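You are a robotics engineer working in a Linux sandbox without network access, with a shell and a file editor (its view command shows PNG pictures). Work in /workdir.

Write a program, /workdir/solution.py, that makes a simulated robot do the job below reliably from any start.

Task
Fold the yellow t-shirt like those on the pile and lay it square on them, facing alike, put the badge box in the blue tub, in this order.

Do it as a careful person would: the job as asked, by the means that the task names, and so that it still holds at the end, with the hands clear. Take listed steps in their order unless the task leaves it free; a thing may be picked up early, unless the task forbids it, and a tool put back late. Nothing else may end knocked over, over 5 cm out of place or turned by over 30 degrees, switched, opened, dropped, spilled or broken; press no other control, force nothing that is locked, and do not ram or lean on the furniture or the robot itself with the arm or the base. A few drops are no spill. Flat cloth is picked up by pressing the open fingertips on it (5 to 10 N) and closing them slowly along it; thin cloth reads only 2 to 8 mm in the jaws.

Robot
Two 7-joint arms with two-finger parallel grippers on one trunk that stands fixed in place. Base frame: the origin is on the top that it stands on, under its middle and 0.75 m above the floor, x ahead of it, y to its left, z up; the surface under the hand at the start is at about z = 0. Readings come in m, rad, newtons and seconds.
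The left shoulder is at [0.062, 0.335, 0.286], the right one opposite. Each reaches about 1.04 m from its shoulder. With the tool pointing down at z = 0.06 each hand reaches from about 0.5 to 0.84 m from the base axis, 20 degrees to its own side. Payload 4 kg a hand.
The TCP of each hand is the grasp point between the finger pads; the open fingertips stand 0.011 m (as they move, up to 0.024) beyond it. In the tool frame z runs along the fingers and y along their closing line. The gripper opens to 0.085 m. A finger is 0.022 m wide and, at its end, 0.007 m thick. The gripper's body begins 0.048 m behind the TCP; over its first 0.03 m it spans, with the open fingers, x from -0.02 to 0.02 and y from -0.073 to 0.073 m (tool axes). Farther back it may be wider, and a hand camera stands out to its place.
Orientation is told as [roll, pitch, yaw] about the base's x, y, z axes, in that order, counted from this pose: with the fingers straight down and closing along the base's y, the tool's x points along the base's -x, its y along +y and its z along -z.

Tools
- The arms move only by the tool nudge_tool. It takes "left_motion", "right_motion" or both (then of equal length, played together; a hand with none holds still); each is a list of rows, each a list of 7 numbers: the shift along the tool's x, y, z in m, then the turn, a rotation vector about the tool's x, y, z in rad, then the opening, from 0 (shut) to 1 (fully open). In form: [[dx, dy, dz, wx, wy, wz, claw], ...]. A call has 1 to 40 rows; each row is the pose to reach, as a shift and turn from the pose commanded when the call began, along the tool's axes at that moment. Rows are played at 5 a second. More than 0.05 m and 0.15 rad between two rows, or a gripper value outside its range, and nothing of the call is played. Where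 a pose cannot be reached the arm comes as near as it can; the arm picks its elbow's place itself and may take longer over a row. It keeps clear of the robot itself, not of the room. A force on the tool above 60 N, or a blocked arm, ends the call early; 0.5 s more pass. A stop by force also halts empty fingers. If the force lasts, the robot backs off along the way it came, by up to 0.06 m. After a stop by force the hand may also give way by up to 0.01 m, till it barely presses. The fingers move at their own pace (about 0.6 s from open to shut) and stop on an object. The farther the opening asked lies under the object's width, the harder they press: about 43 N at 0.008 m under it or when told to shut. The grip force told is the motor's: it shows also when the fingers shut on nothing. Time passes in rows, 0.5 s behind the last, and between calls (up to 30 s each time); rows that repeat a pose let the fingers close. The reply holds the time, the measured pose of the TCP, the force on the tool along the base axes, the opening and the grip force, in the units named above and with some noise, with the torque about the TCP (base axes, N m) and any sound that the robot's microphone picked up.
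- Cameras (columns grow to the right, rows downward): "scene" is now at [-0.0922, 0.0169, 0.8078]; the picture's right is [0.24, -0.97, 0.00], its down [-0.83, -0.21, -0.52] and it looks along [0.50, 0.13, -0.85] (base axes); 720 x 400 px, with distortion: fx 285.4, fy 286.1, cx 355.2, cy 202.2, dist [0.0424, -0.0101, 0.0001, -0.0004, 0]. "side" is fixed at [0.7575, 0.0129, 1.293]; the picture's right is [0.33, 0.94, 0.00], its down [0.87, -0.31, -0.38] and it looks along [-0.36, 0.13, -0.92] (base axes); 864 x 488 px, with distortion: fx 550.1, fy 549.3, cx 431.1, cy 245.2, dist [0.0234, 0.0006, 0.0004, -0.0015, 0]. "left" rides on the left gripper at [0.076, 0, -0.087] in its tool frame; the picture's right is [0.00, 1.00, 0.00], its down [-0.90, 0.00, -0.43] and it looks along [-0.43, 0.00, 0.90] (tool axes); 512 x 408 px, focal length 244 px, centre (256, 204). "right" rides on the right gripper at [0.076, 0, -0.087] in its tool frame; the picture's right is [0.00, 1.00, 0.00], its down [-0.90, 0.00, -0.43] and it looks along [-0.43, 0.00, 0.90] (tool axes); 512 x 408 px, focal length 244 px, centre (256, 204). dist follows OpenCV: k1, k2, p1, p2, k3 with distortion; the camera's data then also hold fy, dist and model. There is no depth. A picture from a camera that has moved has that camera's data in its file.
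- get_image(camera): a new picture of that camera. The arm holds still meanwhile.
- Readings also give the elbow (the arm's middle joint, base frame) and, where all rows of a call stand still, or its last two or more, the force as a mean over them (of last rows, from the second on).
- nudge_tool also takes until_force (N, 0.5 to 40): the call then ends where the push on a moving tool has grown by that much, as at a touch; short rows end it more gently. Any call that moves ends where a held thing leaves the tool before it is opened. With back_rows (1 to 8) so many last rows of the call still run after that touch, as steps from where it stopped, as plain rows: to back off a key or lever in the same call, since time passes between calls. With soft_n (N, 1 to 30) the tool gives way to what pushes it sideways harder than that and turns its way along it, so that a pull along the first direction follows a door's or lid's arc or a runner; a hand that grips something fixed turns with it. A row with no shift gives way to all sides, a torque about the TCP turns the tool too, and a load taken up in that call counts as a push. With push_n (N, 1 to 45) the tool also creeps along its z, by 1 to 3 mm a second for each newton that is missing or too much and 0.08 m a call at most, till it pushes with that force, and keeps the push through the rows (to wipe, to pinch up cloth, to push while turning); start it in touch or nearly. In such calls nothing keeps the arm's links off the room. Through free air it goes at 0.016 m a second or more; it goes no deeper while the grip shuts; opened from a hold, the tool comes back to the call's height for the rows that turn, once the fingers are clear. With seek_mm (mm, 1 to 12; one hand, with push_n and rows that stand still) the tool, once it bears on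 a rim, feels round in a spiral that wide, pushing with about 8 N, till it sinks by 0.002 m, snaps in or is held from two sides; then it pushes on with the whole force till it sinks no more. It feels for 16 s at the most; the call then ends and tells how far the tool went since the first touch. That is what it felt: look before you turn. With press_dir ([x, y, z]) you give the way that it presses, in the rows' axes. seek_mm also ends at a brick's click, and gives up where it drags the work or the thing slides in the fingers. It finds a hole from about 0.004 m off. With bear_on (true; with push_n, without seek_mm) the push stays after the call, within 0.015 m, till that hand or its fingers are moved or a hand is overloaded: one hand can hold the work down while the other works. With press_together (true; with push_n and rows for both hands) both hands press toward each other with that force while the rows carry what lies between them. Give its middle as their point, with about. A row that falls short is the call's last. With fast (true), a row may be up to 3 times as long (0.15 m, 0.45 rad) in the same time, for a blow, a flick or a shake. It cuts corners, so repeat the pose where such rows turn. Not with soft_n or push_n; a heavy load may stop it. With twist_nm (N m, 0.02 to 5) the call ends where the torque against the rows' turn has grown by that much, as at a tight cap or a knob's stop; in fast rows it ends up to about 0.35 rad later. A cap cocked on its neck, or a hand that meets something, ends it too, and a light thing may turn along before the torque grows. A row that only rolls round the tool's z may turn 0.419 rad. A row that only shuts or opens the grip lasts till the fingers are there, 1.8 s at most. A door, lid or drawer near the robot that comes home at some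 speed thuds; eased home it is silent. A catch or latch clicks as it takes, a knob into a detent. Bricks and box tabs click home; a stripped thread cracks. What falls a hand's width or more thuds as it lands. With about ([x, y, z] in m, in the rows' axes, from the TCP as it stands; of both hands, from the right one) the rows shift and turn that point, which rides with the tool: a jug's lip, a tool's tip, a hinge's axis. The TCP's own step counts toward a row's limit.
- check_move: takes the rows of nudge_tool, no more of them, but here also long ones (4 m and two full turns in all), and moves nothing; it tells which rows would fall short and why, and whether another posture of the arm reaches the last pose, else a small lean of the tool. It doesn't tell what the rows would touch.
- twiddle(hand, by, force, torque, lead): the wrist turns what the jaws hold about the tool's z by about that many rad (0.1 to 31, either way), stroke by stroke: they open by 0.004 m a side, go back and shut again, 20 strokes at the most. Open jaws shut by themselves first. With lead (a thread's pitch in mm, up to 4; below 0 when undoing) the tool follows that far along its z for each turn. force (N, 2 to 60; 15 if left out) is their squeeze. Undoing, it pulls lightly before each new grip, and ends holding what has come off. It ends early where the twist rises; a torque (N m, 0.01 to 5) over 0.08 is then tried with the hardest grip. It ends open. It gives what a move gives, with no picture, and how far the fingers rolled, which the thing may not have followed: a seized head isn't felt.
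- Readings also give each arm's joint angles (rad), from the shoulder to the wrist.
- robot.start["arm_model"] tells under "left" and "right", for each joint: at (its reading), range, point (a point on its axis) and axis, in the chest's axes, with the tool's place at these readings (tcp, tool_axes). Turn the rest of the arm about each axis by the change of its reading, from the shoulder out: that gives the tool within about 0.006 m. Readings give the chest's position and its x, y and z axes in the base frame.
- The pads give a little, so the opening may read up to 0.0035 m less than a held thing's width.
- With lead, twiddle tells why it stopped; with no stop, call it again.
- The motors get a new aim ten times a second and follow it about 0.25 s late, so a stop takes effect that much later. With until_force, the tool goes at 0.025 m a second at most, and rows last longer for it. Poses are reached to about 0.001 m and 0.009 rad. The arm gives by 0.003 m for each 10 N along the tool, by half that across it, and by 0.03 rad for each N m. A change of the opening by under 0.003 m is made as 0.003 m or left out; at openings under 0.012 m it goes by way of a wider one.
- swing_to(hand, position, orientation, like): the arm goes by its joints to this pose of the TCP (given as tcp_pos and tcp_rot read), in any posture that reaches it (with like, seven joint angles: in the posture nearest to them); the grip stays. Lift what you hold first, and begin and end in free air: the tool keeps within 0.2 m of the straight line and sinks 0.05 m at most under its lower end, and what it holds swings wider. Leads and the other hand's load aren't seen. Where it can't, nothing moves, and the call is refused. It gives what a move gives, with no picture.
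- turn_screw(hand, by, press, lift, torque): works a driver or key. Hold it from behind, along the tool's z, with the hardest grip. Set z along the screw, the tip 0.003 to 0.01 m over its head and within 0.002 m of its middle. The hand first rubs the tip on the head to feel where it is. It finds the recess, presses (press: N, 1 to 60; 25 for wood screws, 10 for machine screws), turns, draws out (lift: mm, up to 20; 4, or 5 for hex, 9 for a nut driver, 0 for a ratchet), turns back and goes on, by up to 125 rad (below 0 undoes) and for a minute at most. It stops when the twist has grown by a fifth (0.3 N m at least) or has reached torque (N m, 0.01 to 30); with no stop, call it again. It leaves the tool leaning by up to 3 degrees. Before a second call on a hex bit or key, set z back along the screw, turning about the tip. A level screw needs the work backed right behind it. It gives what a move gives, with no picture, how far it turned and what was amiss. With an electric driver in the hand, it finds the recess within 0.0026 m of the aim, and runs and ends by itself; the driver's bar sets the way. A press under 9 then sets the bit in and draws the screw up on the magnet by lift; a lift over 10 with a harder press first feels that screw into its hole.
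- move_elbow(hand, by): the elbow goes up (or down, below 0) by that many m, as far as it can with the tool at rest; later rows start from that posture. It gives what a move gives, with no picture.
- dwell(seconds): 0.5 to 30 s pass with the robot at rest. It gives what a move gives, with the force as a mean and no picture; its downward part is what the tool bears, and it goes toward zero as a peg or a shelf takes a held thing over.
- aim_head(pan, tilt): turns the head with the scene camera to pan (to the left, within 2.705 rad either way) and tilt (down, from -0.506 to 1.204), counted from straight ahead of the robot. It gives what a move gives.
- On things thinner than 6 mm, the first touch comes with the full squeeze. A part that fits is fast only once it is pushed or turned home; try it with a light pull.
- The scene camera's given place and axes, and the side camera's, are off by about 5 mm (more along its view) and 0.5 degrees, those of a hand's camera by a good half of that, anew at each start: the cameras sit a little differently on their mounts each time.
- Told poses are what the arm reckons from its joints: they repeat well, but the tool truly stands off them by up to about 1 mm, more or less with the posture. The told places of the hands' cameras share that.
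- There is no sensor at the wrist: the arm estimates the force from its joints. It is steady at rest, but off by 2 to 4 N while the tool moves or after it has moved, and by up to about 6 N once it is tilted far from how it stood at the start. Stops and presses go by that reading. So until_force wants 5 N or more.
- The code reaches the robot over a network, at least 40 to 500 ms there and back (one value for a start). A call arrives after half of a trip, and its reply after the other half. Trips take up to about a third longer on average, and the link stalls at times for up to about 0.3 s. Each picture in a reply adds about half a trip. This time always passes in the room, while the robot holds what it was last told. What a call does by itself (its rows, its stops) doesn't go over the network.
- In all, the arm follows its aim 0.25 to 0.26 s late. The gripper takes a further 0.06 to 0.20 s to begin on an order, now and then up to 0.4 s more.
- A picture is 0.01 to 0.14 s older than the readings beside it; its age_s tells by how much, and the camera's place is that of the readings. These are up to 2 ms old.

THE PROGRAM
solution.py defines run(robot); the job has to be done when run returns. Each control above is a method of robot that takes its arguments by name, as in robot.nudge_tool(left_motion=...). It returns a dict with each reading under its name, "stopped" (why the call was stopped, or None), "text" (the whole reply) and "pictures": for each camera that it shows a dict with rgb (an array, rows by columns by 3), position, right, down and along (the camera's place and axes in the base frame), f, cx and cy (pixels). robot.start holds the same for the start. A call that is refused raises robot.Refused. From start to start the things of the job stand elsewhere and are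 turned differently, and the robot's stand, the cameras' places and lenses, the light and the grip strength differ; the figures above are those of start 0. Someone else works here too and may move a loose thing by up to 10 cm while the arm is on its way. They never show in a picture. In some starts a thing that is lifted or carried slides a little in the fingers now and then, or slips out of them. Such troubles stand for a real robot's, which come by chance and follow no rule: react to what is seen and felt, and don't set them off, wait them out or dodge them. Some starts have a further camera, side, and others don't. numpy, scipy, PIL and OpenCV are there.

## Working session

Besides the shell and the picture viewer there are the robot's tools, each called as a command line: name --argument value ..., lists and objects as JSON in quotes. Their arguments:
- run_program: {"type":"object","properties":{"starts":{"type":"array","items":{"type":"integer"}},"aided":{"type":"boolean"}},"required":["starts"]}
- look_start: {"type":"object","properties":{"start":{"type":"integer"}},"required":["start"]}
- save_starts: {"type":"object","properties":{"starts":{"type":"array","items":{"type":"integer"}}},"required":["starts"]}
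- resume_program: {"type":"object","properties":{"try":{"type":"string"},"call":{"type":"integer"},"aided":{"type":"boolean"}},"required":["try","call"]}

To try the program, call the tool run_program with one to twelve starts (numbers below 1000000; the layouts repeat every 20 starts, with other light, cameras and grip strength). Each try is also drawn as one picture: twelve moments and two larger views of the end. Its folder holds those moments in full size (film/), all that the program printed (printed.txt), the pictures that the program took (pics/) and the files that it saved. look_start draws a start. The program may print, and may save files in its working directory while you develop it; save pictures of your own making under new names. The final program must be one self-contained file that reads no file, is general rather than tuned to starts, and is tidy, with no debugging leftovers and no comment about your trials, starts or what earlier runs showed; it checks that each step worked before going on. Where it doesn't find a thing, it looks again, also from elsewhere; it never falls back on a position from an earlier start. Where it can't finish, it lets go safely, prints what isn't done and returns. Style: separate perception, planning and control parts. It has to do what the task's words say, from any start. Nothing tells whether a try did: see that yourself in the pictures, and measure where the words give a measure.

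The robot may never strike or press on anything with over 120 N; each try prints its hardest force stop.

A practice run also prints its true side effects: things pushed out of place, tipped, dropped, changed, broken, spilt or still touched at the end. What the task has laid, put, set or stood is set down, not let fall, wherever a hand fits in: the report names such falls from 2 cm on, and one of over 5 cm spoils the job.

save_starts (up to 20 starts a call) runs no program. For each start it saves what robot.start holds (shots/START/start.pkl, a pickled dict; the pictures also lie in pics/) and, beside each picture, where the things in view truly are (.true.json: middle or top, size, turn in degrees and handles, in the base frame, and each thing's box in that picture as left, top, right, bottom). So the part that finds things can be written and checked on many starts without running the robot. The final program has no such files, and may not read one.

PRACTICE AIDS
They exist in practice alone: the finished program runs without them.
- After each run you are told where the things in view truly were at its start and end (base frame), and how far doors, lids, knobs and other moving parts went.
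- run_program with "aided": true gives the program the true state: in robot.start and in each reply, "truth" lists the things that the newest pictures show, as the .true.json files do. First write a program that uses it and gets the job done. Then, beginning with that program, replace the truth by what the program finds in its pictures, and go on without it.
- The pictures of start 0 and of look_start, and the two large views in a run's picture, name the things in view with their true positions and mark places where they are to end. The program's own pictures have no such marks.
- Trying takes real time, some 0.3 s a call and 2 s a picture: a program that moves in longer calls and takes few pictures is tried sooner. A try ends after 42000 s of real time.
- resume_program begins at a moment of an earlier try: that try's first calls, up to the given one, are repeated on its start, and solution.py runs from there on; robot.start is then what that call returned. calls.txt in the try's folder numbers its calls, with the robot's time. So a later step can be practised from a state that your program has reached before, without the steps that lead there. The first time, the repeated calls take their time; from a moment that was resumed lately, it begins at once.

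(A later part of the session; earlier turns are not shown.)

```bash
cd /workdir; cat src/e_desk.py
```

```text
# ================================================================ the job: the rigid things

LEFT_ZONE = np.array([[0.1, 0.3], [0.76, 0.94]])    # where the pile, the box and the tub are sought
RIGHT_ZONE = np.array([[0.2, -0.45], [0.6, 0.05]])  # where the basket's middle is sought
BASKET_ASIDE = -0.375           # y of the basket's middle while the shirt is spread out
PILE_NEAR = 0.325               # y of the pile's middle where both hands reach over it
FREE_UP_TO = 0.48               # y up to which the table is needed for the shirt
OTHER_LOOKS = (((0.0, 0.0), 0.0), ((0.03, -0.06), 0.08), ((-0.06, 0.05), 0.08), ((0.0, -0.12), 0.14))


class Desk:
    """Finds the rigid things, makes room among them, puts them back and moves the box."""

    def __init__(self, rig):
        self.rig = rig
        self.pile = self.basket = self.box = self.tray = self.tub = None
        self.homes = {}
        self.board_offset = np.zeros(2)     # of the board's middle from the pile's
        self.shirt_end = TABLE[0, 1]    # y up to which yellow cloth is not the pile's

    # ---------------------------------------------------------------- finding

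    def search(self, hand, name, point, height, finder, yaw=0.0):
        for shift, rise in OTHER_LOOKS:
            self.rig.hop({hand: viewpoint(hand, np.add(point, shift), height + rise, yaw)})
            found = finder(self.rig.look(hand))
            if found is not None:
                return found
        raise Trouble(f'the {name} is not to be seen')

    def find_pile(self, near, top):
        zone = (np.maximum(near - (0.3, 0.25), (0.0, self.shirt_end)), np.minimum(near + (0.3, 0.25), TABLE[1] + 0.02))
        self.pile = self.search('left', 'pile', near, 0.4, lambda view: find_pile(view, zone, top), 90.0)
        return self.pile

    def find_basket(self):
        middle = RIGHT_ZONE.mean(0)
        self.basket = self.search('right', 'basket', self.basket.origin if self.basket else middle, 0.42,
                                  lambda view: find_rim(view, BASKET, middle, 0.25, np.arange(-40, 41, 2)))
        return self.basket

    def find_small_thing(self, name, last, colour, size, foot):
        """Find the box or the tub from close by; if it is not known yet, from afar first."""
        def finder(view):
            return find_block(view, colour, size, foot, LEFT_ZONE)

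        last = last or self.search('left', name, LEFT_ZONE.mean(0) + (0.17, 0), 0.36, finder)
        return self.search('left', name, last.origin, 0.2, finder)

    def find_box(self):
        self.box = self.find_small_thing('badge box', self.box, is_red, BOX, FLOOR_THICKNESS)
        return self.box

    def find_tub(self):
        self.tub = self.find_small_thing('blue tub', self.tub, is_blue, TUB, 0.0)
        return self.tub

    def find_tray(self):
        near = (self.tray or self.box).origin
        self.tray = self.search('left', 'tray', near, 0.22,
                                lambda view: find_rim(view, TRAY, near, 0.11, np.arange(-90, 90, 4)))
        return self.tray

    def survey(self):
        """Find everything, and feel how high the pile is."""
        self.rig.unwind('right', viewpoint('right', RIGHT_ZONE.mean(0), 0.42))
        self.rig.unwind('left', viewpoint('left', LEFT_ZONE.mean(0) + (0.17, 0), 0.36))
        self.rig.aim_head((0.55, 0.085, 0.07))
        self.find_tub()
        self.find_box()
        self.find_tray()
        pile = self.find_pile(LEFT_ZONE.mean(0) + (-0.04, 0.1), 0.04)
        above = upright('left', at_height(pile.origin, pile.top + 0.04), 0.0)
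        self.rig.hop({'left': above})
        self.rig.try_move({'left': shifted(above, (0, 0, -0.07))}, speed=0.025, until_force=6)
        self.homes['pile'] = self.find_pile(pile.origin, self.rig.tip('left')[2]).origin.copy()

    # ---------------------------------------------------------------- sliding

    def push(self, hand, x, start, end, z, yaw):
        """Push along y with both open fingertips."""
        down, there = (upright(hand, (x, y, z - tip_shortfall(OPEN)), yaw, OPEN) for y in (start, end))
        back = shifted(there, (0, 0.012 * np.sign(start - end), 0))
        self.rig.hop({hand: shifted(down, (0, 0, 0.08))}, clearance=0.18)
        self.rig.try_move({hand: down}, speed=0.025, until_force=8)
        if self.rig.tip(hand)[2] < down[2] + 0.003:
            self.rig.move({hand: down}, {hand: there, 'speed': 0.1}, {hand: back}, {hand: shifted(back, (0, 0, 0.18))})

    def slide_basket(self, y):
        """Push the basket's left wall from outside or inside till its middle is at y."""
        for _ in range(4):
            basket = self.find_basket()
            self.homes.setdefault('basket', basket.origin.copy())
            if abs(basket.origin[1] - y) < 0.018:
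                return
            side = np.sign(basket.origin[1] - y)
            wall = basket.origin[1] + BASKET[1] / 2
            end = y + BASKET[1] / 2 + side * (FINGER_WIDTH / 2 + 0.002)
            self.push('right', basket.origin[0], wall + side * 0.035, end, 0.016, 90.0)
            basket.origin[1] = y
        raise Trouble('the basket does not slide')

    def slide_board(self, y):
        """Push the board under the pile till its middle is at y."""
        for _ in range(4):
            x, now = self.find_pile(self.pile.origin, self.pile.top).origin + self.board_offset
            if abs(now - y) < 0.015:
                return
            side = np.sign(now - y)
            edge = side * (BOARD[1] + FINGER_WIDTH) / 2
            self.push('left', x, now + edge + side * 0.016, y + edge, 0.0015, 90.0 * side)
            self.pile.origin[1] += y - now
        raise Trouble('the board does not slide')

    def slide_tray(self, goal):
        """Drag the tray to a point by the box that stands in it."""
        for _ in range(4):
            tray = self.find_tray()
            self.homes.setdefault('tray', tray.origin.copy())
            if norm(tray.origin - goal) < 0.015:
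                return
            self.grip_box()
            if not tray.covers(self.box.origin, -0.02):
                self.set_box_down(tray)
            grip = self.rig.now['left']
            play = 0.011 * unit(goal - tray.origin)
            ends = [upright('left', at_height(point, grip[2]), grip[3] - grip[5], grip[6]) for point in (goal + play, goal)]
            self.rig.move(*({'left': end} for end in ends), speed=0.06)
            self.let_box_go()
            tray.origin, self.box.origin = goal, goal
        raise Trouble('the tray does not slide')

    def make_room(self):
        corners = np.vstack([self.tray.corners(), self.box.corners()])
        board_end = Block(*self.pile.origin, self.pile.angle, BOARD).corners()[:, 0].max()
        if corners[:, 0].min() < board_end + 0.01 or corners[:, 1].min() < FREE_UP_TO:
            extent = np.ptp(self.tray.corners(), axis=0) / 2
            self.slide_tray(np.array([max(self.tray.origin[0], board_end + 0.025 + extent[0]),
                                      self.tub.corners()[:, 1].min() - 0.012 - extent[1]]))
        self.slide_basket(BASKET_ASIDE)

    def put_back(self):
        self.rig.withdraw()
        self.slide_board(self.homes['pile'][1])
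        self.slide_basket(self.homes['basket'][1])
        if 'tray' in self.homes:
            self.slide_tray(self.homes['tray'])

    def let_go(self):
        """Stand the box on whatever is under it, if it is in the hand, and lift the hands."""
        if self.holds_box():
            self.rig.try_move({'left': shifted(self.rig.now['left'], (0, 0, -0.07))}, speed=0.02, until_force=6)
            self.let_box_go()
        self.rig.withdraw()

    # ---------------------------------------------------------------- the box

    def holds_box(self):
        gap = self.rig.gap('left')
        return abs(gap - BOX[1]) < 0.007 and self.rig.state['left_grip_force'] > 5

    def grip_box(self):
        for _ in range(5):
            box = self.find_box()
            yaw = easy_yaw('left', box.origin, box.angle)
            above, down = (upright('left', at_height(box.origin, z), yaw, OPEN) for z in (box.top + 0.02, 0.014))
            self.rig.hop({'left': above})
            again = find_block(self.rig.look('left'), is_red, BOX, FLOOR_THICKNESS, LEFT_ZONE)
            if again is None or norm(again.origin - box.origin) > 0.01:
                continue
            if self.rig.try_move({'left': down}, speed=0.025, until_force=8):
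                self.rig.move({'left': shifted(down, gap=BOX[1] - 0.004), 'rows': 4}, {'rows': 2})
                if self.holds_box():
                    return
            self.let_box_go()
        raise Trouble('the badge box cannot be gripped')

    def set_box_down(self, vessel):
        """Carry the box low over the rims and lower it into the tray or the tub till it stands."""
        grip = self.rig.now['left'].copy()
        over = upright('left', at_height(vessel.origin, grip[2] + TUB[2] + 0.008),
                       easy_yaw('left', vessel.origin, vessel.angle), grip[6])
        self.rig.move({'left': shifted(grip, (0, 0, over[2] - grip[2]))}, {'left': over}, speed=0.12)
        if not self.holds_box():
            raise Trouble('the badge box slipped out')
        self.rig.try_move({'left': shifted(over, (0, 0, grip[2] - over[2] - 0.008))}, speed=0.02, until_force=6)
        if self.rig.tip('left')[2] > grip[2] + 0.02:
            self.rig.hop({'left': shifted(grip, (0, 0, 0.01))}, {'left': grip, 'speed': 0.03}, clearance=over[2])
            raise Trouble('the badge box did not go in')
        self.box.origin = vessel.origin.copy()

    def let_box_go(self):
        loose = shifted(self.rig.now['left'], gap=max(self.rig.gap('left'), BOX[1] + 0.014))
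        self.rig.move({'left': loose}, {'rows': 2}, {'left': shifted(loose, (0, 0, 0.09)), 'speed': 0.15})

    def put_box_in_tub(self):
        for _ in range(4):
            tub = self.find_tub()
            if tub.covers(self.find_box().origin, -0.015):
                return
            self.grip_box()
            try:
                self.set_box_down(tub)
            except Trouble as trouble:
                print(f'Trying again: {trouble}.')
            self.let_box_go()
        raise Trouble('the badge box does not stay in the tub')
```

```bash
cd /workdir; cat src/f_shirt.py; cat dev/tail.py dev/b1.py dev/pick.py
```

```text
# ================================================================ the job: the shirt

PINCH_GAP, PINCH_FORCE = 0.05, 8.0
NEAR_X = 0.215                  # x at which the hands end when they lay the shirt toward the robot
RIGHT_END = -0.225              # y from which the spread shirt lies
FOLD_X = 0.43                   # x of the half-folded shirt's middle
DIAGONAL = 0.68                 # a shirt that hangs this long is held by a corner
LOWEST_REACH = 0.18             # z under which a level hand's camera would meet the basket
GRIP_U, GRIP_V = 0.005, 0.085
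FOLDED_HEIGHT = 0.025


class Folder:
    """Spreads the shirt out, folds it and lays it on the pile."""

    def __init__(self, rig, desk):
        self.rig, self.desk = rig, desk

    # ---------------------------------------------------------------- gripping

    def require(self, *hands):
        if not all(self.rig.holds_cloth(hand) for hand in hands):
            raise Trouble('the shirt is not in the fingers')

    def pinch(self, spots, height=0.0):
        """Press the open fingertips on flat cloth and close them along it. Spots: hand -> (point, yaw)."""
        down = {hand: touching(hand, at_height(point, height + 0.004), yaw, PINCH_GAP)
                for hand, (point, yaw) in spots.items()}
        self.rig.hop({hand: shifted(down[hand], (0, 0, 0.04)) for hand in down}, {**down, 'speed': 0.1})
        gaps = PINCH_GAP * np.array([1, 1, 0.75, 0.5, 0.25, 0])
        self.rig.play({hand: np.array([shifted(down[hand], gap=gap) for gap in gaps]) for hand in down},
                      push_n=PINCH_FORCE)
        self.require(*down)

    def release(self, *hands):
        loose = {hand: shifted(self.rig.now[hand], gap=0.04) for hand in hands}
        lifted = {hand: shifted(loose[hand], (0, 0, 0.11 * (loose[hand][2] < 0.2))) for hand in hands}
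        self.rig.move(loose, {'rows': 1}, lifted, speed=0.25)

    def put_down(self):
        """Lower whatever the hands hold to the table's middle and let go of it."""
        hands = [hand for hand in HANDS if self.rig.holds_cloth(hand)]
        if hands:
            spots = {hand: (0.45, -0.02 + 0.12 * SIDE[hand] * (len(hands) - 1)) for hand in hands}
            high = max(0.3, *(self.rig.tip(hand)[2] for hand in hands))
            for hand in set(HANDS) - set(hands):
                self.rig.hop({hand: upright(hand, (0.42, 0.45 * SIDE[hand], 0.35), gap=OPEN)})
            self.rig.try_move(*({hand: upright(hand, (*spots[hand], z)) for hand in hands} for z in (high, 0.05)))
        self.release(*HANDS)

    def survey(self):
        """Look at the table with both hands and the head."""
        self.rig.hop({hand: viewpoint(hand, np.array([0.43, y]), 0.42, 90.0 * SIDE[hand])
                      for hand, y in (('left', 0.31), ('right', -0.09))})
        return Cloth([self.rig.look(camera) for camera in (*HANDS, 'scene')], self.desk.pile)

    # ---------------------------------------------------------------- from a heap to two corners

    def pick_up(self, cloth):
        """Take the heap by a fold on its top; give the hand that has it."""
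        hand = 'left' if cloth.thickest_spot()[1] > 0.15 else 'right'
        self.rig.hop({OTHER[hand]: reaching_in(OTHER[hand], (0.6, 0.1 * SIDE[OTHER[hand]], 0.35), 0.2, OPEN),
                      hand: viewpoint(hand, cloth.thickest_spot(), 0.33)})
        spot = Cloth([self.rig.look(hand)], self.desk.pile, 0.05).thickest_spot()
        for z in (0.085, 0.055, 0.025) if self.desk.basket.covers(spot) else ():
            down = upright(hand, at_height(spot, z), gap=0.06)
            self.rig.move({hand: shifted(down, (0, 0, 0.08))}, {hand: down}, {hand: shifted(down, gap=0)}, speed=0.3)
            if self.rig.holds_cloth(hand):
                return hand
        self.pinch({hand: (spot, outward(hand, spot))})
        return hand

    def find_tip(self, holder):
        """Bring the free hand's camera level with the lowest lobe; give its place once it is still."""
        rig, taker, last = self.rig, OTHER[holder], None
        for _ in range(8):
            self.require(holder)
            head = rig.look('scene')
            hanging = hanging_cloth(head, rig.tip(holder), self.desk.pile)
            if not len(hanging):
                continue
            rough = lowest_part(hanging, 0.02)
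            height = max(rough[2] + 0.02, LOWEST_REACH)
            if abs(height - rig.tip(taker)[2]) > 0.05:
                rig.move({taker: reaching_in(taker, at_height(rig.tip(holder), height), 0.17, OPEN)})
                continue
            tip = hanging_tip(rig.look(taker), head, rig.tip(holder), self.desk.pile, 0.022)
            if tip is not None and last is not None and norm(tip - last) < 0.015:
                return (tip + last) / 2
            last = tip
        if last is None:
            raise Trouble('the end of the hanging shirt is not to be seen')
        return last

    def take_tip(self, holder):
        """Grip the lowest lobe of the hanging shirt with the free hand."""
        rig, taker = self.rig, OTHER[holder]
        for depth in (0.02, 0.035, 0.03):
            tip = self.find_tip(holder)
            there = reaching_in(taker, tip, -depth, OPEN)
            rig.move({taker: reaching_in(taker, tip, 0.08, OPEN)}, {taker: there, 'speed': 0.2},
                     {taker: shifted(there, gap=0)})
            if rig.holds_cloth(taker):
                return
            rig.move({taker: reaching_in(taker, tip, 0.17, OPEN)})
        raise Trouble('the end of the hanging shirt cannot be gripped')

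    def hand_over(self, holder):
        """Raise the lower grip over the upper one, which then lets go."""
        rig, riser = self.rig, OTHER[holder]
        length = norm(rig.tip(holder) - rig.tip(riser)) - 0.03
        top = hanging_pose(riser, 0.97)
        below = top[:3] + length * np.array([0, 0.2 * SIDE[holder], -0.98])
        end = {riser: top, holder: reaching_in(holder, below, 0.0, 0.0)}
        rig.move(*wheel(rig.now, end, riser), speed=0.35, calm=5)
        rig.move({holder: shifted(end[holder], gap=OPEN)}, {'rows': 2},
                 {holder: reaching_in(holder, below, 0.15, OPEN)},
                 {holder: reaching_in(holder, at_height(top, 0.26), 0.17, OPEN)})

    def take_corners(self, holder):
        """Regrip by the lowest point till the hands have two opposite corners, and hold them level."""
        rig = self.rig
        high = upright(holder, at_height(rig.tip(holder), 0.6))
        rig.move({holder: high}, {holder: hanging_pose(holder, 0.85)}, speed=0.35, calm=6)
        for regrips in range(5):
            self.take_tip(holder)
            length = norm(rig.tip('left') - rig.tip('right'))
            if regrips and length > DIAGONAL - 0.02 * (regrips - 1):
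                break
            self.hand_over(holder)
            holder = OTHER[holder]
        else:
            raise Trouble('the shirt does not unfurl')
        end = {hand: upright(hand, (0.70, 0.155 + SIDE[hand] * length / 2, 0.55), 90.0 * SIDE[hand]) for hand in HANDS}
        rig.move(*wheel(rig.now, end, OTHER[holder]), speed=0.35, calm=5)
        self.require(*HANDS)

    # ---------------------------------------------------------------- spreading

    def take_side(self):
        """Lay the shirt doubled along its diagonal, keep the hem corner and pinch the sleeve on its side."""
        rig = self.rig
        hold = Hold(rig.now)
        rig.carry(hold, (0.73, 0.155, 0.5, 90), (NEAR_X, 0.155, 0.015, 90), calm=3)
        cloth = Cloth([rig.look('scene')], self.desk.pile)
        match, hem_hand, angle, leaf, other_leaf = find_doubled_shirt(cloth, {hand: rig.tip(hand) for hand in HANDS})
        if match < 0.65:
            raise Trouble('the shirt is not held by a hem corner')
        hand, side = OTHER[hem_hand], SIDE[hem_hand]
        if angle < 33:
            self.release(*HANDS)
            return self.take_far_side(self.survey(), other_leaf)
        self.release(hand)
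        rig.hop({hand: viewpoint(hand, leaf.world((side * 0.25, 0.14)), 0.3)})
        self.pinch({hand: sleeve_spot(Cloth([rig.look(hand)], self.desk.pile), leaf, side)})
        hold = Hold(rig.now)
        hold.twist[hem_hand] = 90.0 * side - 90
        return hold, hem_hand

    def spread(self, hold, hem_hand):
        """Lift the shirt by one side and lay it out toward the robot."""
        rig = self.rig
        y = RIGHT_END + hold.span / 2 + (0.1 if hem_hand == 'left' else 0.015)
        line = 90 + 2 * SIDE[hem_hand]
        x, _, _, turn = hold.stance
        rig.carry(hold, (max(x, 0.45), y, 0.3, (turn + line) / 2), (0.62, y, 0.66, line), (0.8, y, 0.63, line))
        self.require(*HANDS)
        rig.try_move(hold.waypoints(hold.stance, 0.05), speed=0.025, until_force=6)
        hold.span = Hold(rig.now).span - 0.006
        rig.carry(hold, (NEAR_X + 0.015, y, 0.025, line), (NEAR_X, y, 0.01, line), calm=3)
        self.release(*HANDS)

    def take_far_side(self, cloth, place):
        """Pinch the hem corner and the sleeve on the side away from the robot."""
        side = np.sign(direction(place.angle)[0])
        hem_hand = 'left' if side > 0 else 'right'
        self.pinch({hem_hand: hem_spot(cloth, place, side), OTHER[hem_hand]: sleeve_spot(cloth, place, side)})
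        return Hold(self.rig.now), hem_hand

    # ---------------------------------------------------------------- folding

    def fold_in_half(self, cloth, place):
        """Lift the shirt by both side seams and lay it down with the lower half underneath."""
        length = self.desk.pile.size[0] - 0.012
        spots = {hand: seam_spot(cloth, place, SIDE[hand], length) for hand in HANDS}
        turn = -90 - wrap(place.angle - 90)
        self.pinch({hand: (point, easy_yaw(hand, point, yaw, turn)) for hand, (point, yaw) in spots.items()})
        hold = Hold(self.rig.now)
        x, y, _, line = hold.stance
        self.rig.carry(hold, (x, y, 0.2, line), (FOLD_X, y, length + 0.05, line), (FOLD_X, 0.0, length + 0.05, 0),
                       (FOLD_X, RIGHT_END - 0.025, length + 0.03, 0))
        self.require(*HANDS)
        end = RIGHT_END + length - 0.015
        self.rig.carry(hold, (FOLD_X, end - 0.015, 0.025, 0), (FOLD_X, end, 0.01, 0), speed=0.25, calm=3)
        self.release(*HANDS)

    def lay_on_pile(self, cloth, place):
        """Pinch both layers along one side fold and let the shirt down on the pile in a zigzag."""
        rig, pile = self.rig, self.desk.pile
        u = pile.size[1] / 2 + GRIP_U
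        grips = np.array([(u, GRIP_V), (u, pile.size[0] - 0.022)])
        self.pinch({hand: (place.world(grip), place.angle + 90) for hand, grip in zip(('right', 'left'), grips)})
        hold = Hold(rig.now)
        x, y, _, line = hold.stance
        stances = zigzag(pile, grips)
        high = stances[0][2]
        rig.carry(hold, (x - 0.05, y, 0.2, line), (x - 0.12, y, high, line), stances[0], speed=0.25)
        self.require(*HANDS)
        rig.carry(hold, *stances[1:], speed=0.2, calm=2)
        self.release(*HANDS)

    # ---------------------------------------------------------------- the whole fold

    def lies_square(self):
        before = self.desk.pile
        self.rig.withdraw()
        after = self.desk.find_pile(before.origin, before.top + FOLDED_HEIGHT)
        self.desk.board_offset = before.origin - after.origin
        return True

    def next_step(self):
        """Do what the shirt, as it lies, needs next; tell whether it is then on the pile."""
        cloth, desk = self.survey(), self.desk
        if not cloth.area:
            raise Trouble('the shirt is not to be seen')
        state, place = assess(cloth, desk.pile)
        if state == 'halved':
            desk.shirt_end = cloth.points[cloth.mask][:, 1].max() + 0.012
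            desk.slide_board(max(PILE_NEAR, desk.shirt_end + BOARD[1] / 2))
            self.lay_on_pile(cloth, place)
            desk.shirt_end = TABLE[0, 1]
            return self.lies_square()
        if abs(desk.pile.origin[1] - desk.homes['pile'][1]) > 0.03:
            desk.slide_board(desk.homes['pile'][1])
        if state == 'flat':
            self.fold_in_half(cloth, place)
        elif state == 'open':
            self.spread(*self.take_far_side(cloth, place))
        else:
            self.take_corners(self.pick_up(cloth))
            self.spread(*self.take_side())
        return False

    def fold(self):
        for _ in range(14):
            try:
                if self.next_step():
                    return
            except Trouble as trouble:
                print(f'Trying again: {trouble}.')
                self.put_down()
        raise Trouble('the shirt could not be folded')


# ================================================================ the job

def persist(step, recover, tries=3):
    """Do a step; after trouble, recover and try it again."""
    for tries_left in reversed(range(tries)):
        try:
            return step()
        except Trouble as trouble:
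            recover()
            if not tries_left:
                raise
            print(f'Trying again: {trouble}.')


def run(robot):
    rig = Rig(robot)
    desk = Desk(rig)
    folder = Folder(rig, desk)
    to_do = [('find the things', lambda: persist(desk.survey, rig.withdraw)),
             ('make room', lambda: persist(desk.make_room, desk.let_go)),
             ('fold the shirt onto the pile', folder.fold),
             ('put the moved things back', lambda: persist(desk.put_back, desk.let_go)),
             ('put the badge box in the tub', lambda: persist(desk.put_box_in_tub, desk.let_go)),
             ('take the hands away', rig.withdraw)]
    for index, (_, step) in enumerate(to_do):
        try:
            step()
        except Trouble as trouble:
            print(f'Giving up: {trouble}. Not done: ' + ', '.join(name for name, _ in to_do[index:]) + '.')
            return
    print('The shirt is on the pile and the badge box is in the tub.')


# ======================================================================== DEV ONLY
import json as _json, os as _os, time as _time, traceback as _tb, pickle as _pickle
np.set_printoptions(precision=3, suppress=True, linewidth=200)
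_LOG = open('log.txt', 'w'); _J = open('calls.jsonl', 'w')
try: LANE = int(_os.getcwd().rsplit('start', 1)[1].split('_')[0])
except Exception: LANE = 0
_print = print
def log(*a):
    _LOG.write(' '.join(map(str, a)) + '\n'); _LOG.flush()
def print(*a):
    log('PRINT', *a); _print(*a)
class Stop(BaseException): pass
class Proxy:
    def __init__(s, robot):
        s.r = robot; s.start = robot.start; s.Refused = robot.Refused; s.n = 0; s.t = robot.start.get('t', 0); s.side = 'side' in robot.start.get('pictures', {}) or _os.path.exists('pics/000_side.png')
        s.truth = {}; s.deadline = DEADLINE; s.note('start', {}, {k: v for k, v in robot.start.items() if k != 'arm_model'})
    def note(s, name, kw, r):
        _J.write(_json.dumps({'n': s.n, 'name': name, 'kw': kw, 'r': {k: v for k, v in r.items() if k != 'pictures'}}, default=lambda o: np.asarray(o).tolist()) + '\n'); _J.flush()
        for t in r.get('truth') or []: s.truth[t['name']] = t
    def __getattr__(s, name):
        def call(**kw):
            if _time.time() > s.deadline: raise Stop()
            t = _time.time()
            try: r = getattr(s.r, name)(**kw)
            except s.Refused as e:
                log(f'   REFUSED {name} {e}'); _J.write(_json.dumps({'n': s.n, 'name': name, 'kw': kw, 'refused': str(e)}, default=lambda o: np.asarray(o).tolist()) + '\n'); raise
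            s.n += 1; s.note(name, kw, r); hands = [h for h in HANDS if h + '_motion' in kw or kw.get('hand') == h]
            opt = {k: v for k, v in kw.items() if k in ('fast', 'push_n', 'until_force', 'camera')}
            rows = len(kw[hands[0] + '_motion']) if name == 'nudge_tool' else ''
            dt = r.get('t', s.t) - s.t; s.t = r.get('t', s.t)
            log(f"   [{s.n}] {name} {rows} {opt or ''} t={s.t} dt={dt:.1f} real={_time.time() - t:.0f} {_time.strftime('%H:%M')}", ('STOP ' + r['stopped'][:150]) if r.get('stopped') else '')
            for h in hands:
                log(f"        {h[0]} {np.array(r[h + '_tcp_pos'])} F{np.array(r[h + '_force'])} w={r[h + '_width']} g={r[h + '_grip_force']} q{np.round(r[h + '_joint angles'], 1)}")
            extra = [l for l in r.get('text', '').split('\n') if l and not l.startswith(('t:', 'left_', 'right_', 'chest', 'head pan', 'left joints', 'right joints', 'stopped')) and name != 'get_image']
            if extra: log('        TEXT', ' | '.join(extra)[:400])
            return r
        return call
    def snap(s, *cams):
        for c in cams:
            if c != 'side' or s.side: s.get_image(camera=c)
def brief(x):
    if isinstance(x, Block): return f'B({x.origin} {x.angle:.0f} {x.size})'
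    if isinstance(x, Warp): return f'W({x.world((0, 0))} {x.angle:.0f} {x.stretch:.2f})'
    if isinstance(x, Place): return f'P({x.origin} {x.angle:.0f})'
    if isinstance(x, (tuple, list)): return '(' + ','.join(map(brief, x)) + ')'
    if isinstance(x, float): return f'{x:.3f}'
    return str(x) if isinstance(x, (str, int, np.ndarray, type(None), np.bool_)) else ''
PX = None
def trace(owner, name, after=()):
    fn = getattr(owner, name) if owner else globals()[name]
    def w(*a, **k):
        if owner in (Folder, Desk): log(f'> [{PX.n}] {name}')
        try: r = fn(*a, **k)
        except Trouble as e:
            log(f'< [{PX.n}] t={PX.t} {name} TROUBLE {e}'); raise
        log(f'< [{PX.n}] t={PX.t} {name} {brief(r)}')
        PX.snap(*after)
        return r
    setattr(owner, name, w) if owner else globals().__setitem__(name, w)
_find = Cloth.find
def _f(self, length):
    pl, m = _find(self, length); outline = along_outline(shirt_outline(length), .02)
    im = np.dstack([self.mask * 200, self.ink * 255, ~self.seen * 100]).astype(np.uint8)
    cv2.polylines(im, [np.rint(((pl.world(outline) - TABLE[0]) / CELL)[:, ::-1]).astype(np.int32)], True, (0, 255, 255)); im = im[::-1, ::-1].copy()
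    cv2.putText(im, f'{LANE}:{PX.n} {m:.2f} {pl.angle:.0f} {pl.stretch:.2f}', (4, 350), 0, .8, (0, 255, 0), 2); cv2.imwrite(f'm{PX.n:03d}_{length:.2f}.png', im)
    log(f'  fit {length:.2f} match {m:.2f} {brief(pl)} area {self.area:.3f} print {self.shows_print(pl)}')
    return pl, m
Cloth.find = _f
_run = run
def run(robot):
    global PX
    PX = Proxy(robot); log('LANE', LANE, _time.ctime())
    try: dev_run(PX)
    except Stop: log('STOPPED', _time.ctime())
    except Exception: log(_tb.format_exc())
    log('END', PX.t, _time.ctime())
for _n in ('pick_up', 'find_tip', 'hand_over', 'take_far_side', 'pinch', 'next_step', 'lies_square'): trace(Folder, _n)
trace(Folder, 'take_tip', ('scene',))
for _n in ('take_corners', 'take_side', 'spread', 'fold_in_half'): trace(Folder, _n, ('side',))
trace(Folder, 'lay_on_pile', ('side', 'scene'))
for _n in ('survey', 'find_basket', 'find_pile', 'find_box', 'find_tray', 'find_tub', 'slide_basket', 'slide_board', 'slide_tray', 'put_box_in_tub'): trace(Desk, _n)
for _n in ('assess', 'find_doubled_shirt', 'hanging_tip'): trace(None, _n)
_carry = Rig.carry
def _c(self, hold, *st, **k):
    _carry(self, hold, *st, **k)
    if st[-1][2] > 0.2 or st[-1][0] > 0.3: PX.snap('scene')
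Rig.carry = _c
_play = Rig.play
def _p(self, tracks, **o):
    try: return _play(self, tracks, **o)
    except Trouble as e:
        if 'push_n' not in o or len(tracks) < 2: raise
        return all([_play(self, {h: t}, **o) for h, t in tracks.items()])
Rig.play = _p
class Enough(BaseException): pass
_pd = Folder.put_down; NTR = [3]
def _put_down(self):
    log('PUT DOWN'); PX.snap('scene', 'side'); NTR[0] -= 1; _pd(self)
    if NTR[0] <= 0 or _time.time() > DEADLINE - 45 * 60: raise Enough()
Folder.put_down = _put_down
_fold = Folder.fold
def _fo(self):
    try: _fold(self)
    except Enough: log('ENOUGH')
Folder.fold = _fo
_ls = Folder.lies_square
def _lsq(self):
    try: return _ls(self)
    except Trouble: self.desk.pile.top += 0.02; return True
Folder.lies_square = _lsq
_ns = Folder.next_step
def _nx(self):
    return _ns(self)
def dev_run(robot): _run(robot)
"""pick.py RUN COLS W 'spec' ... ; spec = KEY[+k]:camera[:x0,y0,x1,y1]  -> k-th picture of that camera after the log line matching KEY"""
import sys,re,glob,cv2,numpy as np
sys.path.insert(0,'/workdir/sim'); import mont
run,cols,w=sys.argv[1],int(sys.argv[2]),int(sys.argv[3]); ims=[];labels=[]
lanes=None
if '@' in run: run,l=run.split('@'); lanes=[int(x) for x in l.split(',')]
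dirs=sorted(glob.glob(f'/workdir/runs/{run}_*start*'),key=lambda d:int(re.findall(r'start(\d+)',d)[-1]))
for d in dirs:
    lane=int(re.findall(r'start(\d+)',d)[-1])
    if lanes and lane not in lanes: continue
    L=open(d+'/log.txt').read().split('\n')
    for spec in sys.argv[4:]:
        p=spec.split(':'); m=re.match(r'(.*?)(?:#(\d+))?([+-]\d+)?$',p[0]); key,occ,k=m[1],int(m[2] or 0),int(m[3] or 0)
        hit=[l for l in L if re.search(key,l) and re.search(r'\[(\d+)\]',l)]
        im=None
        if len(hit)>occ:
            n=int(re.search(r'\[(\d+)\]',hit[occ])[1]); fs=sorted(glob.glob(f'{d}/pics/*_{p[1]}.png')); ns=[0]+[int(re.search(r'\[(\d+)\]',l)[1]) for l in L if 'get_image' in l and p[1] in l]
            i=sum(x<=n for x in ns)+k
            if 0<=i<len(fs):
                im=cv2.imread(fs[i]); lab=f'{lane}:{ns[i]}'
                if len(p)>2: x0,y0,x1,y1=map(int,p[2].split(',')); im=im[y0:y1,x0:x1]
        if im is not None: ims.append(im); labels.append(lab)
        elif len(sys.argv)>5: ims.append(np.zeros((10,20,3),np.uint8)); labels.append(str(lane))
mont.montage(ims,cols,w,labels=labels)
```

```bash
cd /workdir; ls runs; ls runs/006_start0 runs/006_start0/pics | head -80; grep -n -E "^[<>]|PRINT" runs/006_start0/log.txt | head -100
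```

```text
002_start1
003_start0
004_start0
004_start1
004_start10
004_start11
004_start2
004_start3
004_start4
004_start5
004_start6
004_start7
004_start8
004_start9
005_start0
005_start1
005_start2
005_start3
006_start0
006_start1
006_start10
006_start11
006_start2
006_start3
006_start4
006_start5
006_start6
006_start7
006_start8
006_start9
runs/006_start0:
calls.jsonl
calls.txt
film
film.png
log.txt
m074_0.36.png
m074_0.68.png
pics
printed.txt
solution.py

runs/006_start0/pics:
000_left.json
000_left.png
000_right.json
000_right.png
000_scene.json
000_scene.png
000_side.json
000_side.png
007_left.json
007_left.png
010_left.json
010_left.png
012_left.json
012_left.png
015_left.json
015_left.png
017_left.json
017_left.png
020_left.json
020_left.png
025_left.json
025_left.png
027_right.json
027_right.png
034_right.json
034_right.png
037_left.json
037_left.png
038_right.json
038_right.png
039_scene.json
039_scene.png
041_right.json
041_right.png
045_scene.json
045_scene.png
046_left.json
046_left.png
047_scene.json
047_scene.png
048_left.json
048_left.png
050_scene.json
050_scene.png
054_scene.json
054_scene.png
055_right.json
055_right.png
056_scene.json
056_scene.png
057_right.json
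057_right.png
058_scene.json
058_scene.png
059_right.json
059_right.png
060_scene.json
060_scene.png
061_right.json
061_right.png
062_scene.json
062_scene.png
063_right.json
063_right.png
066_scene.json
066_scene.png
069_side.json
2:> [0] survey
8:> [3] find_tub
15:< [7] t=21.1 find_tub B([0.656 0.706] 89 [0.15  0.11  0.035])
16:> [7] find_box
23:< [11] t=26.7 find_box B([0.668 0.549] 84 [0.075 0.05  0.03 ])
24:> [11] find_tray
28:< [13] t=28.9 find_tray B([0.667 0.549] 78 [0.105 0.085 0.009])
29:> [13] find_pile
33:< [15] t=31.7 find_pile B([0.38  0.731] 3 [0.367 0.29  0.04 ])
38:> [17] find_pile
42:< [19] t=39.6 find_pile B([0.379 0.731] 3 [0.365 0.288 0.042])
43:< [19] t=39.6 survey None
44:> [19] slide_basket
45:> [19] find_basket
49:< [21] t=41.3 find_basket B([ 0.405 -0.126] 0 [0.31 0.24 0.06])
56:> [24] find_basket
60:< [26] t=55.2 find_basket B([ 0.408 -0.369] 0 [0.31 0.24 0.06])
61:< [26] t=55.2 slide_basket None
62:> [26] next_step
69:< [30] t=59.0 assess (heap,None)
70:> [30] pick_up
77:< [33] t=69.3 pick_up right
78:> [33] take_corners
81:> [34] take_tip
82:> [34] find_tip
85:< [36] t=74.1 hanging_tip [ 0.609 -0.14   0.301]
88:< [38] t=74.1 hanging_tip [ 0.606 -0.143  0.301]
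89:< [38] t=74.1 find_tip [ 0.608 -0.141  0.301]
92:< [39] t=80.3 take_tip None
94:> [40] hand_over
100:< [42] t=89.5 hand_over None
101:> [42] take_tip
102:> [42] find_tip
105:< [44] t=89.5 hanging_tip [0.647 0.037 0.223]
108:< [46] t=89.5 hanging_tip [0.625 0.097 0.226]
111:< [48] t=89.5 hanging_tip [0.673 0.157 0.241]
114:< [50] t=89.5 hanging_tip [0.655 0.144 0.234]
117:< [52] t=89.5 hanging_tip [0.655 0.153 0.235]
118:< [52] t=89.5 find_tip [0.655 0.148 0.234]
121:< [53] t=101.7 take_tip None
126:< [55] t=107.5 take_corners None
128:> [56] take_side
133:< [58] t=112.0 find_doubled_shirt (0.841,left,42.566,P([ 0.498 -0.096] 43),P([-0.068 -0.096] -43))
139:> [61] pinch
144:< [63] t=128.7 pinch None
145:< [63] t=128.7 take_side (,left)
147:> [64] spread
161:< [69] t=144.5 spread None
163:< [70] t=144.5 next_step False
164:> [70] next_step
173:< [74] t=147.1 assess (flat,W([ 0.403 -0.208] 3 0.74))
174:> [74] fold_in_half
175:> [74] pinch
182:< [76] t=159.7 pinch None
```

View /workdir/start0/pics/000_side.png

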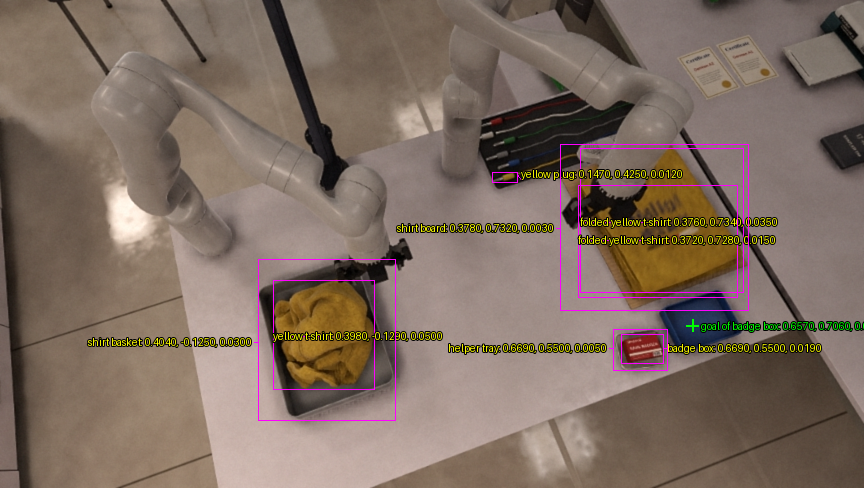

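```bash
cd /workdir; python dev/pick.py 006 3 560 'find_doubled_shirt-1:scene:120,20,620,330'; grep -h find_doubled runs/006_start*/log.txt
```

```text
< [58] t=112.0 find_doubled_shirt (0.841,left,42.566,P([ 0.498 -0.096] 43),P([-0.068 -0.096] -43))
< [74] t=124.1 find_doubled_shirt (0.869,left,37.792,P([ 0.448 -0.108] 38),P([-0.018 -0.108] -38))
< [74] t=136.7 find_doubled_shirt (0.874,left,36.211,P([ 0.429 -0.12 ] 36),P([ 0.001 -0.12 ] -36))
< [79] t=121.2 find_doubled_shirt (0.872,left,36.810,P([ 0.432 -0.121] 37),P([-0.002 -0.121] -37))
< [78] t=140.5 find_doubled_shirt (0.891,left,36.963,P([ 0.437 -0.131] 37),P([-0.007 -0.131] -37))
< [68] t=138.6 find_doubled_shirt (0.638,left,35.558,P([ 0.423 -0.145] 35),P([ 0.004 -0.144] -36))
< [74] t=117.6 find_doubled_shirt (0.761,left,34.568,P([ 0.41  -0.143] 35),P([ 0.02  -0.143] -35))
< [72] t=115.7 find_doubled_shirt (0.874,left,36.076,P([ 0.429 -0.12 ] 36),P([ 0.001 -0.12 ] -36))
< [68] t=131.6 find_doubled_shirt (0.846,left,36.066,P([ 0.427 -0.126] 36),P([ 0.01  -0.128] -36))
< [78] t=128.3 find_doubled_shirt (0.890,left,35.221,P([ 0.421 -0.14 ] 35),P([ 0.009 -0.14 ] -35))
```

View /workdir/sim/v.png

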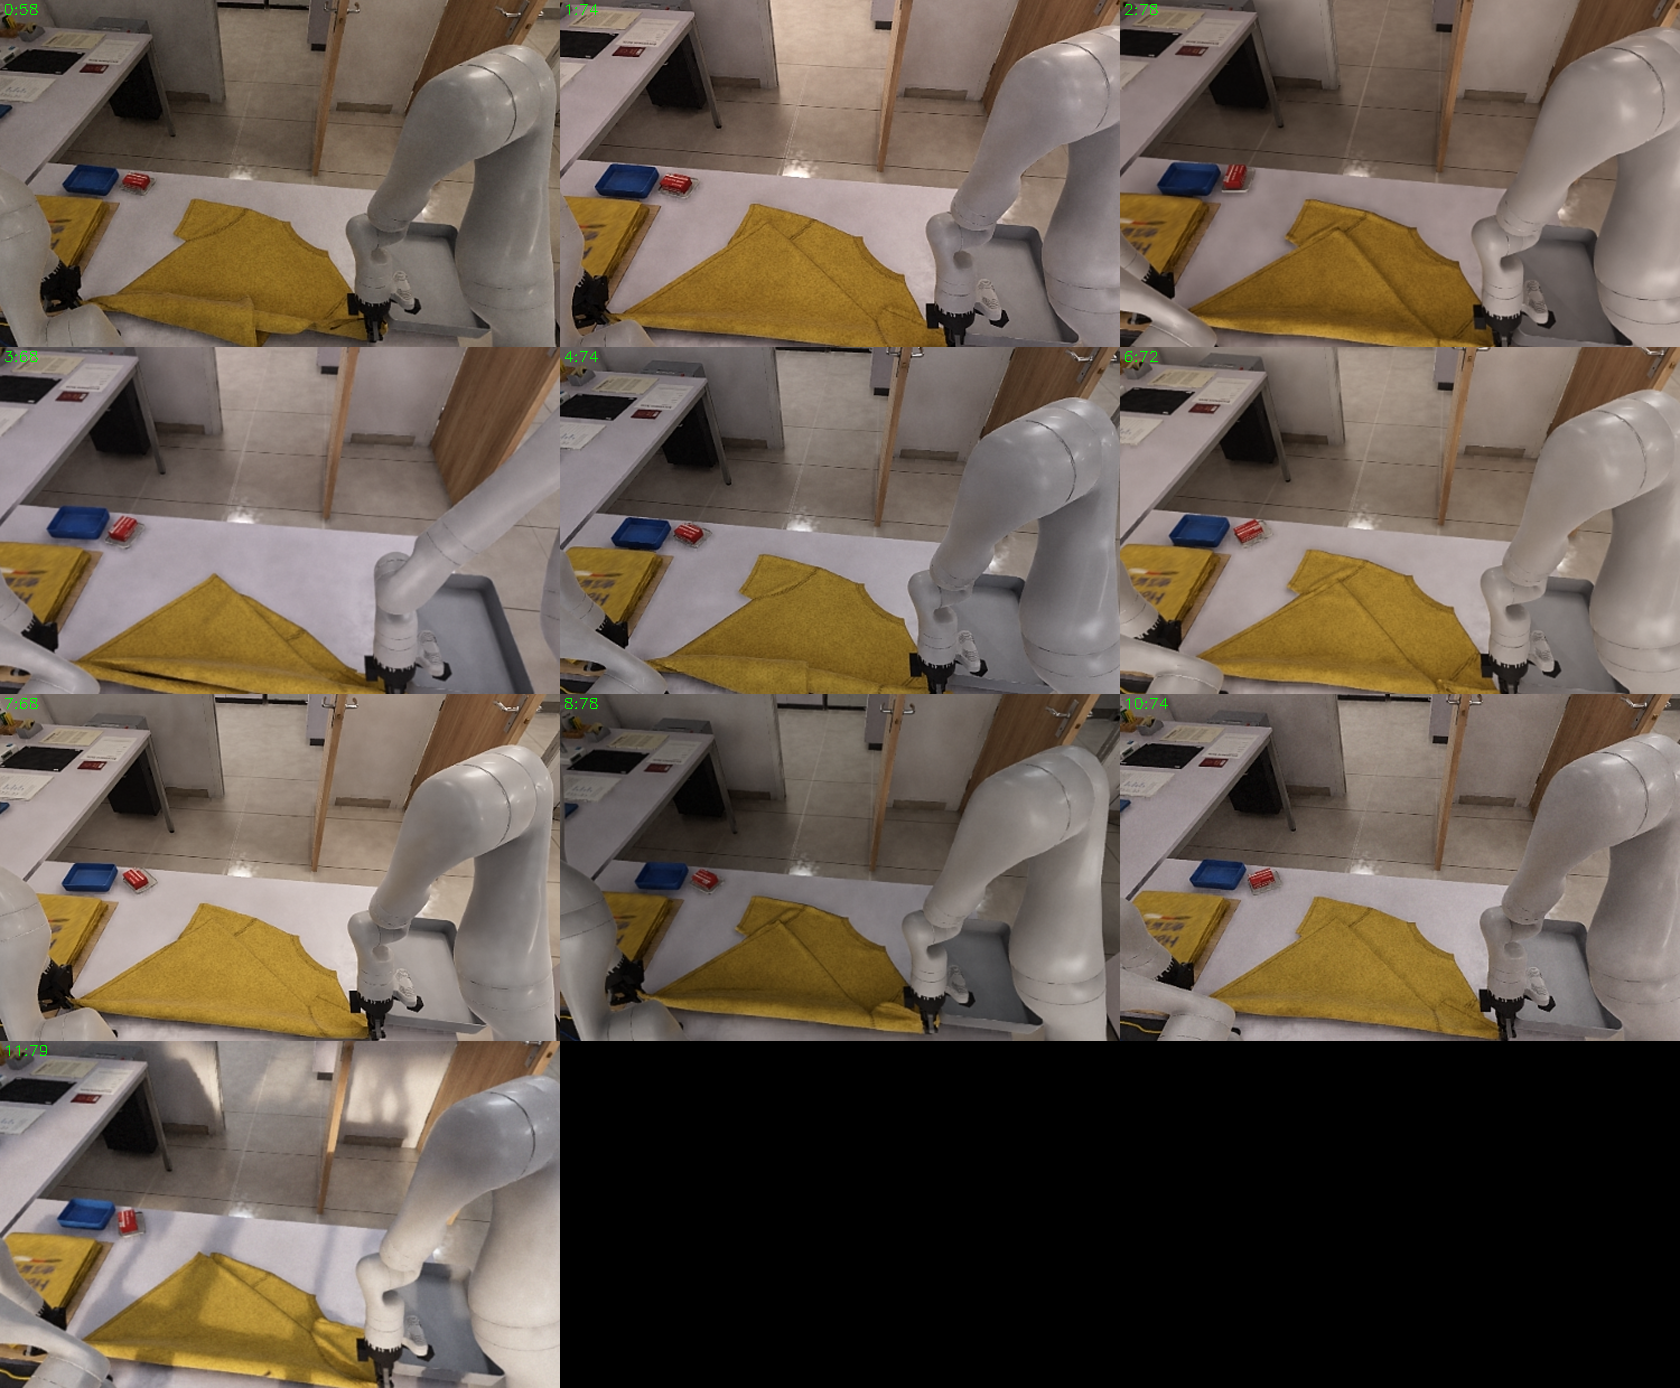

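```bash
cd /workdir; nproc; for r in 003_start0 005_start0 004_start0 006_start0 006_start1; do echo == $r; ls runs/$r | tr '\n' ' '; echo; grep -E "real=" runs/$r/log.txt | awk '{for(i=1;i<=NF;i++){if($i~/^dt=/){split($i,a,"=");dt=a[2]} if($i~/^real=/){split($i,b,"=");re=b[2]}} if(dt>2) printf "%s:%.1f/%d(%d) ", $1,dt,re,re/dt}'; echo; done; head -30 runs/006_start0/calls.txt
```

```text
2
== 003_start0
calls.txt film film.png pics printed.txt solution.py 

== 005_start0
calls.txt film film.png log.txt pics printed.txt solution.py 
[1]:7.5/24(3) [2]:8.5/26(3) [5]:4.2/12(2) [8]:2.5/18(7) [9]:2.1/10(4) [10]:2.4/13(5) [12]:4.4/16(3) [16]:2.4/8(3) 
== 004_start0
calls.txt film film.png pics printed.txt solution.py 

== 006_start0
calls.jsonl calls.txt film film.png log.txt m074_0.36.png m074_0.68.png pics printed.txt solution.py 
[1]:7.5/24(3) [2]:8.4/37(4) [6]:2.6/8(3) [8]:2.9/12(4) [10]:2.7/10(3) [12]:2.2/8(3) [14]:2.8/11(3) [16]:2.8/12(4) [17]:2.7/19(7) [18]:2.4/17(7) [22]:3.3/14(4) [23]:4.0/19(4) [24]:4.6/239(51) [27]:3.8/21(5) [31]:5.6/24(4) [33]:4.7/412(87) [34]:4.8/547(113) [39]:6.2/801(129) [41]:5.2/632(121) [42]:4.0/422(105) [53]:12.2/977(80) [55]:5.8/708(122) [57]:4.5/508(112) [59]:2.9/373(128) [60]:3.1/367(118) [62]:2.7/185(68) [63]:8.0/897(112) [65]:6.9/859(124) [67]:2.3/149(64) [68]:4.4/322(73) [69]:2.2/152(69) [71]:2.6/48(18) [75]:4.8/59(12) [76]:7.8/804(103) 
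== 006_start1
calls.jsonl calls.txt film film.png log.txt m090_0.37.png m090_0.68.png pics printed.txt solution.py 
[1]:7.3/24(3) [2]:8.1/31(3) [14]:2.6/10(3) [16]:2.6/10(3) [17]:2.7/15(5) [18]:2.9/18(6) [20]:3.1/11(3) [22]:2.3/8(3) [24]:3.3/13(3) [26]:2.7/11(4) [27]:3.3/20(6) [29]:2.2/13(5) [30]:2.2/10(4) [34]:3.7/16(4) [35]:4.0/18(4) [36]:5.2/351(67) [37]:2.7/60(22) [39]:4.2/19(4) [43]:4.7/21(4) [45]:4.5/373(82) [46]:4.8/544(113) [53]:5.5/569(103) [55]:5.1/646(126) [56]:3.3/351(106) [60]:2.1/75(35) [69]:5.3/196(36) [71]:5.7/722(126) [73]:5.2/736(141) [75]:3.6/366(101) [76]:3.0/453(151) [78]:2.7/384(142) [79]:7.9/869(110) [81]:7.3/1168(160) [83]:2.3/160(69) [84]:4.4/339(77) [85]:2.7/182(67) [87]:2.5/20(8) [91]:5.2/23(4) [93]:2.5/39(15) [94]:3.1/303(97) [95]:4.7/416(88) 
1 7.5 s swing_to
2 15.9 s swing_to
3 17.3 s aim_head
4 18.5 s nudge_tool
5 18.8 s get_image
6 21.1 s nudge_tool
7 21.4 s get_image
8 24.0 s nudge_tool
9 24.2 s get_image
10 26.7 s nudge_tool
11 27.0 s get_image
12 28.9 s nudge_tool
13 29.2 s get_image
14 31.7 s nudge_tool
15 32.1 s get_image
16 34.5 s nudge_tool
17 37.2 s nudge_tool
18 39.6 s nudge_tool
19 39.9 s get_image
20 41.3 s nudge_tool
21 41.6 s get_image
22 44.6 s nudge_tool
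23 48.6 s nudge_tool
24 53.2 s nudge_tool
25 55.2 s nudge_tool
26 55.5 s get_image
27 59.0 s nudge_tool
28 59.3 s get_image
29 59.7 s get_image
30 60.2 s get_imagegrep: runs/003_start0/log.txt: No such file or directory
grep: runs/004_start0/log.txt: No such file or directory
```

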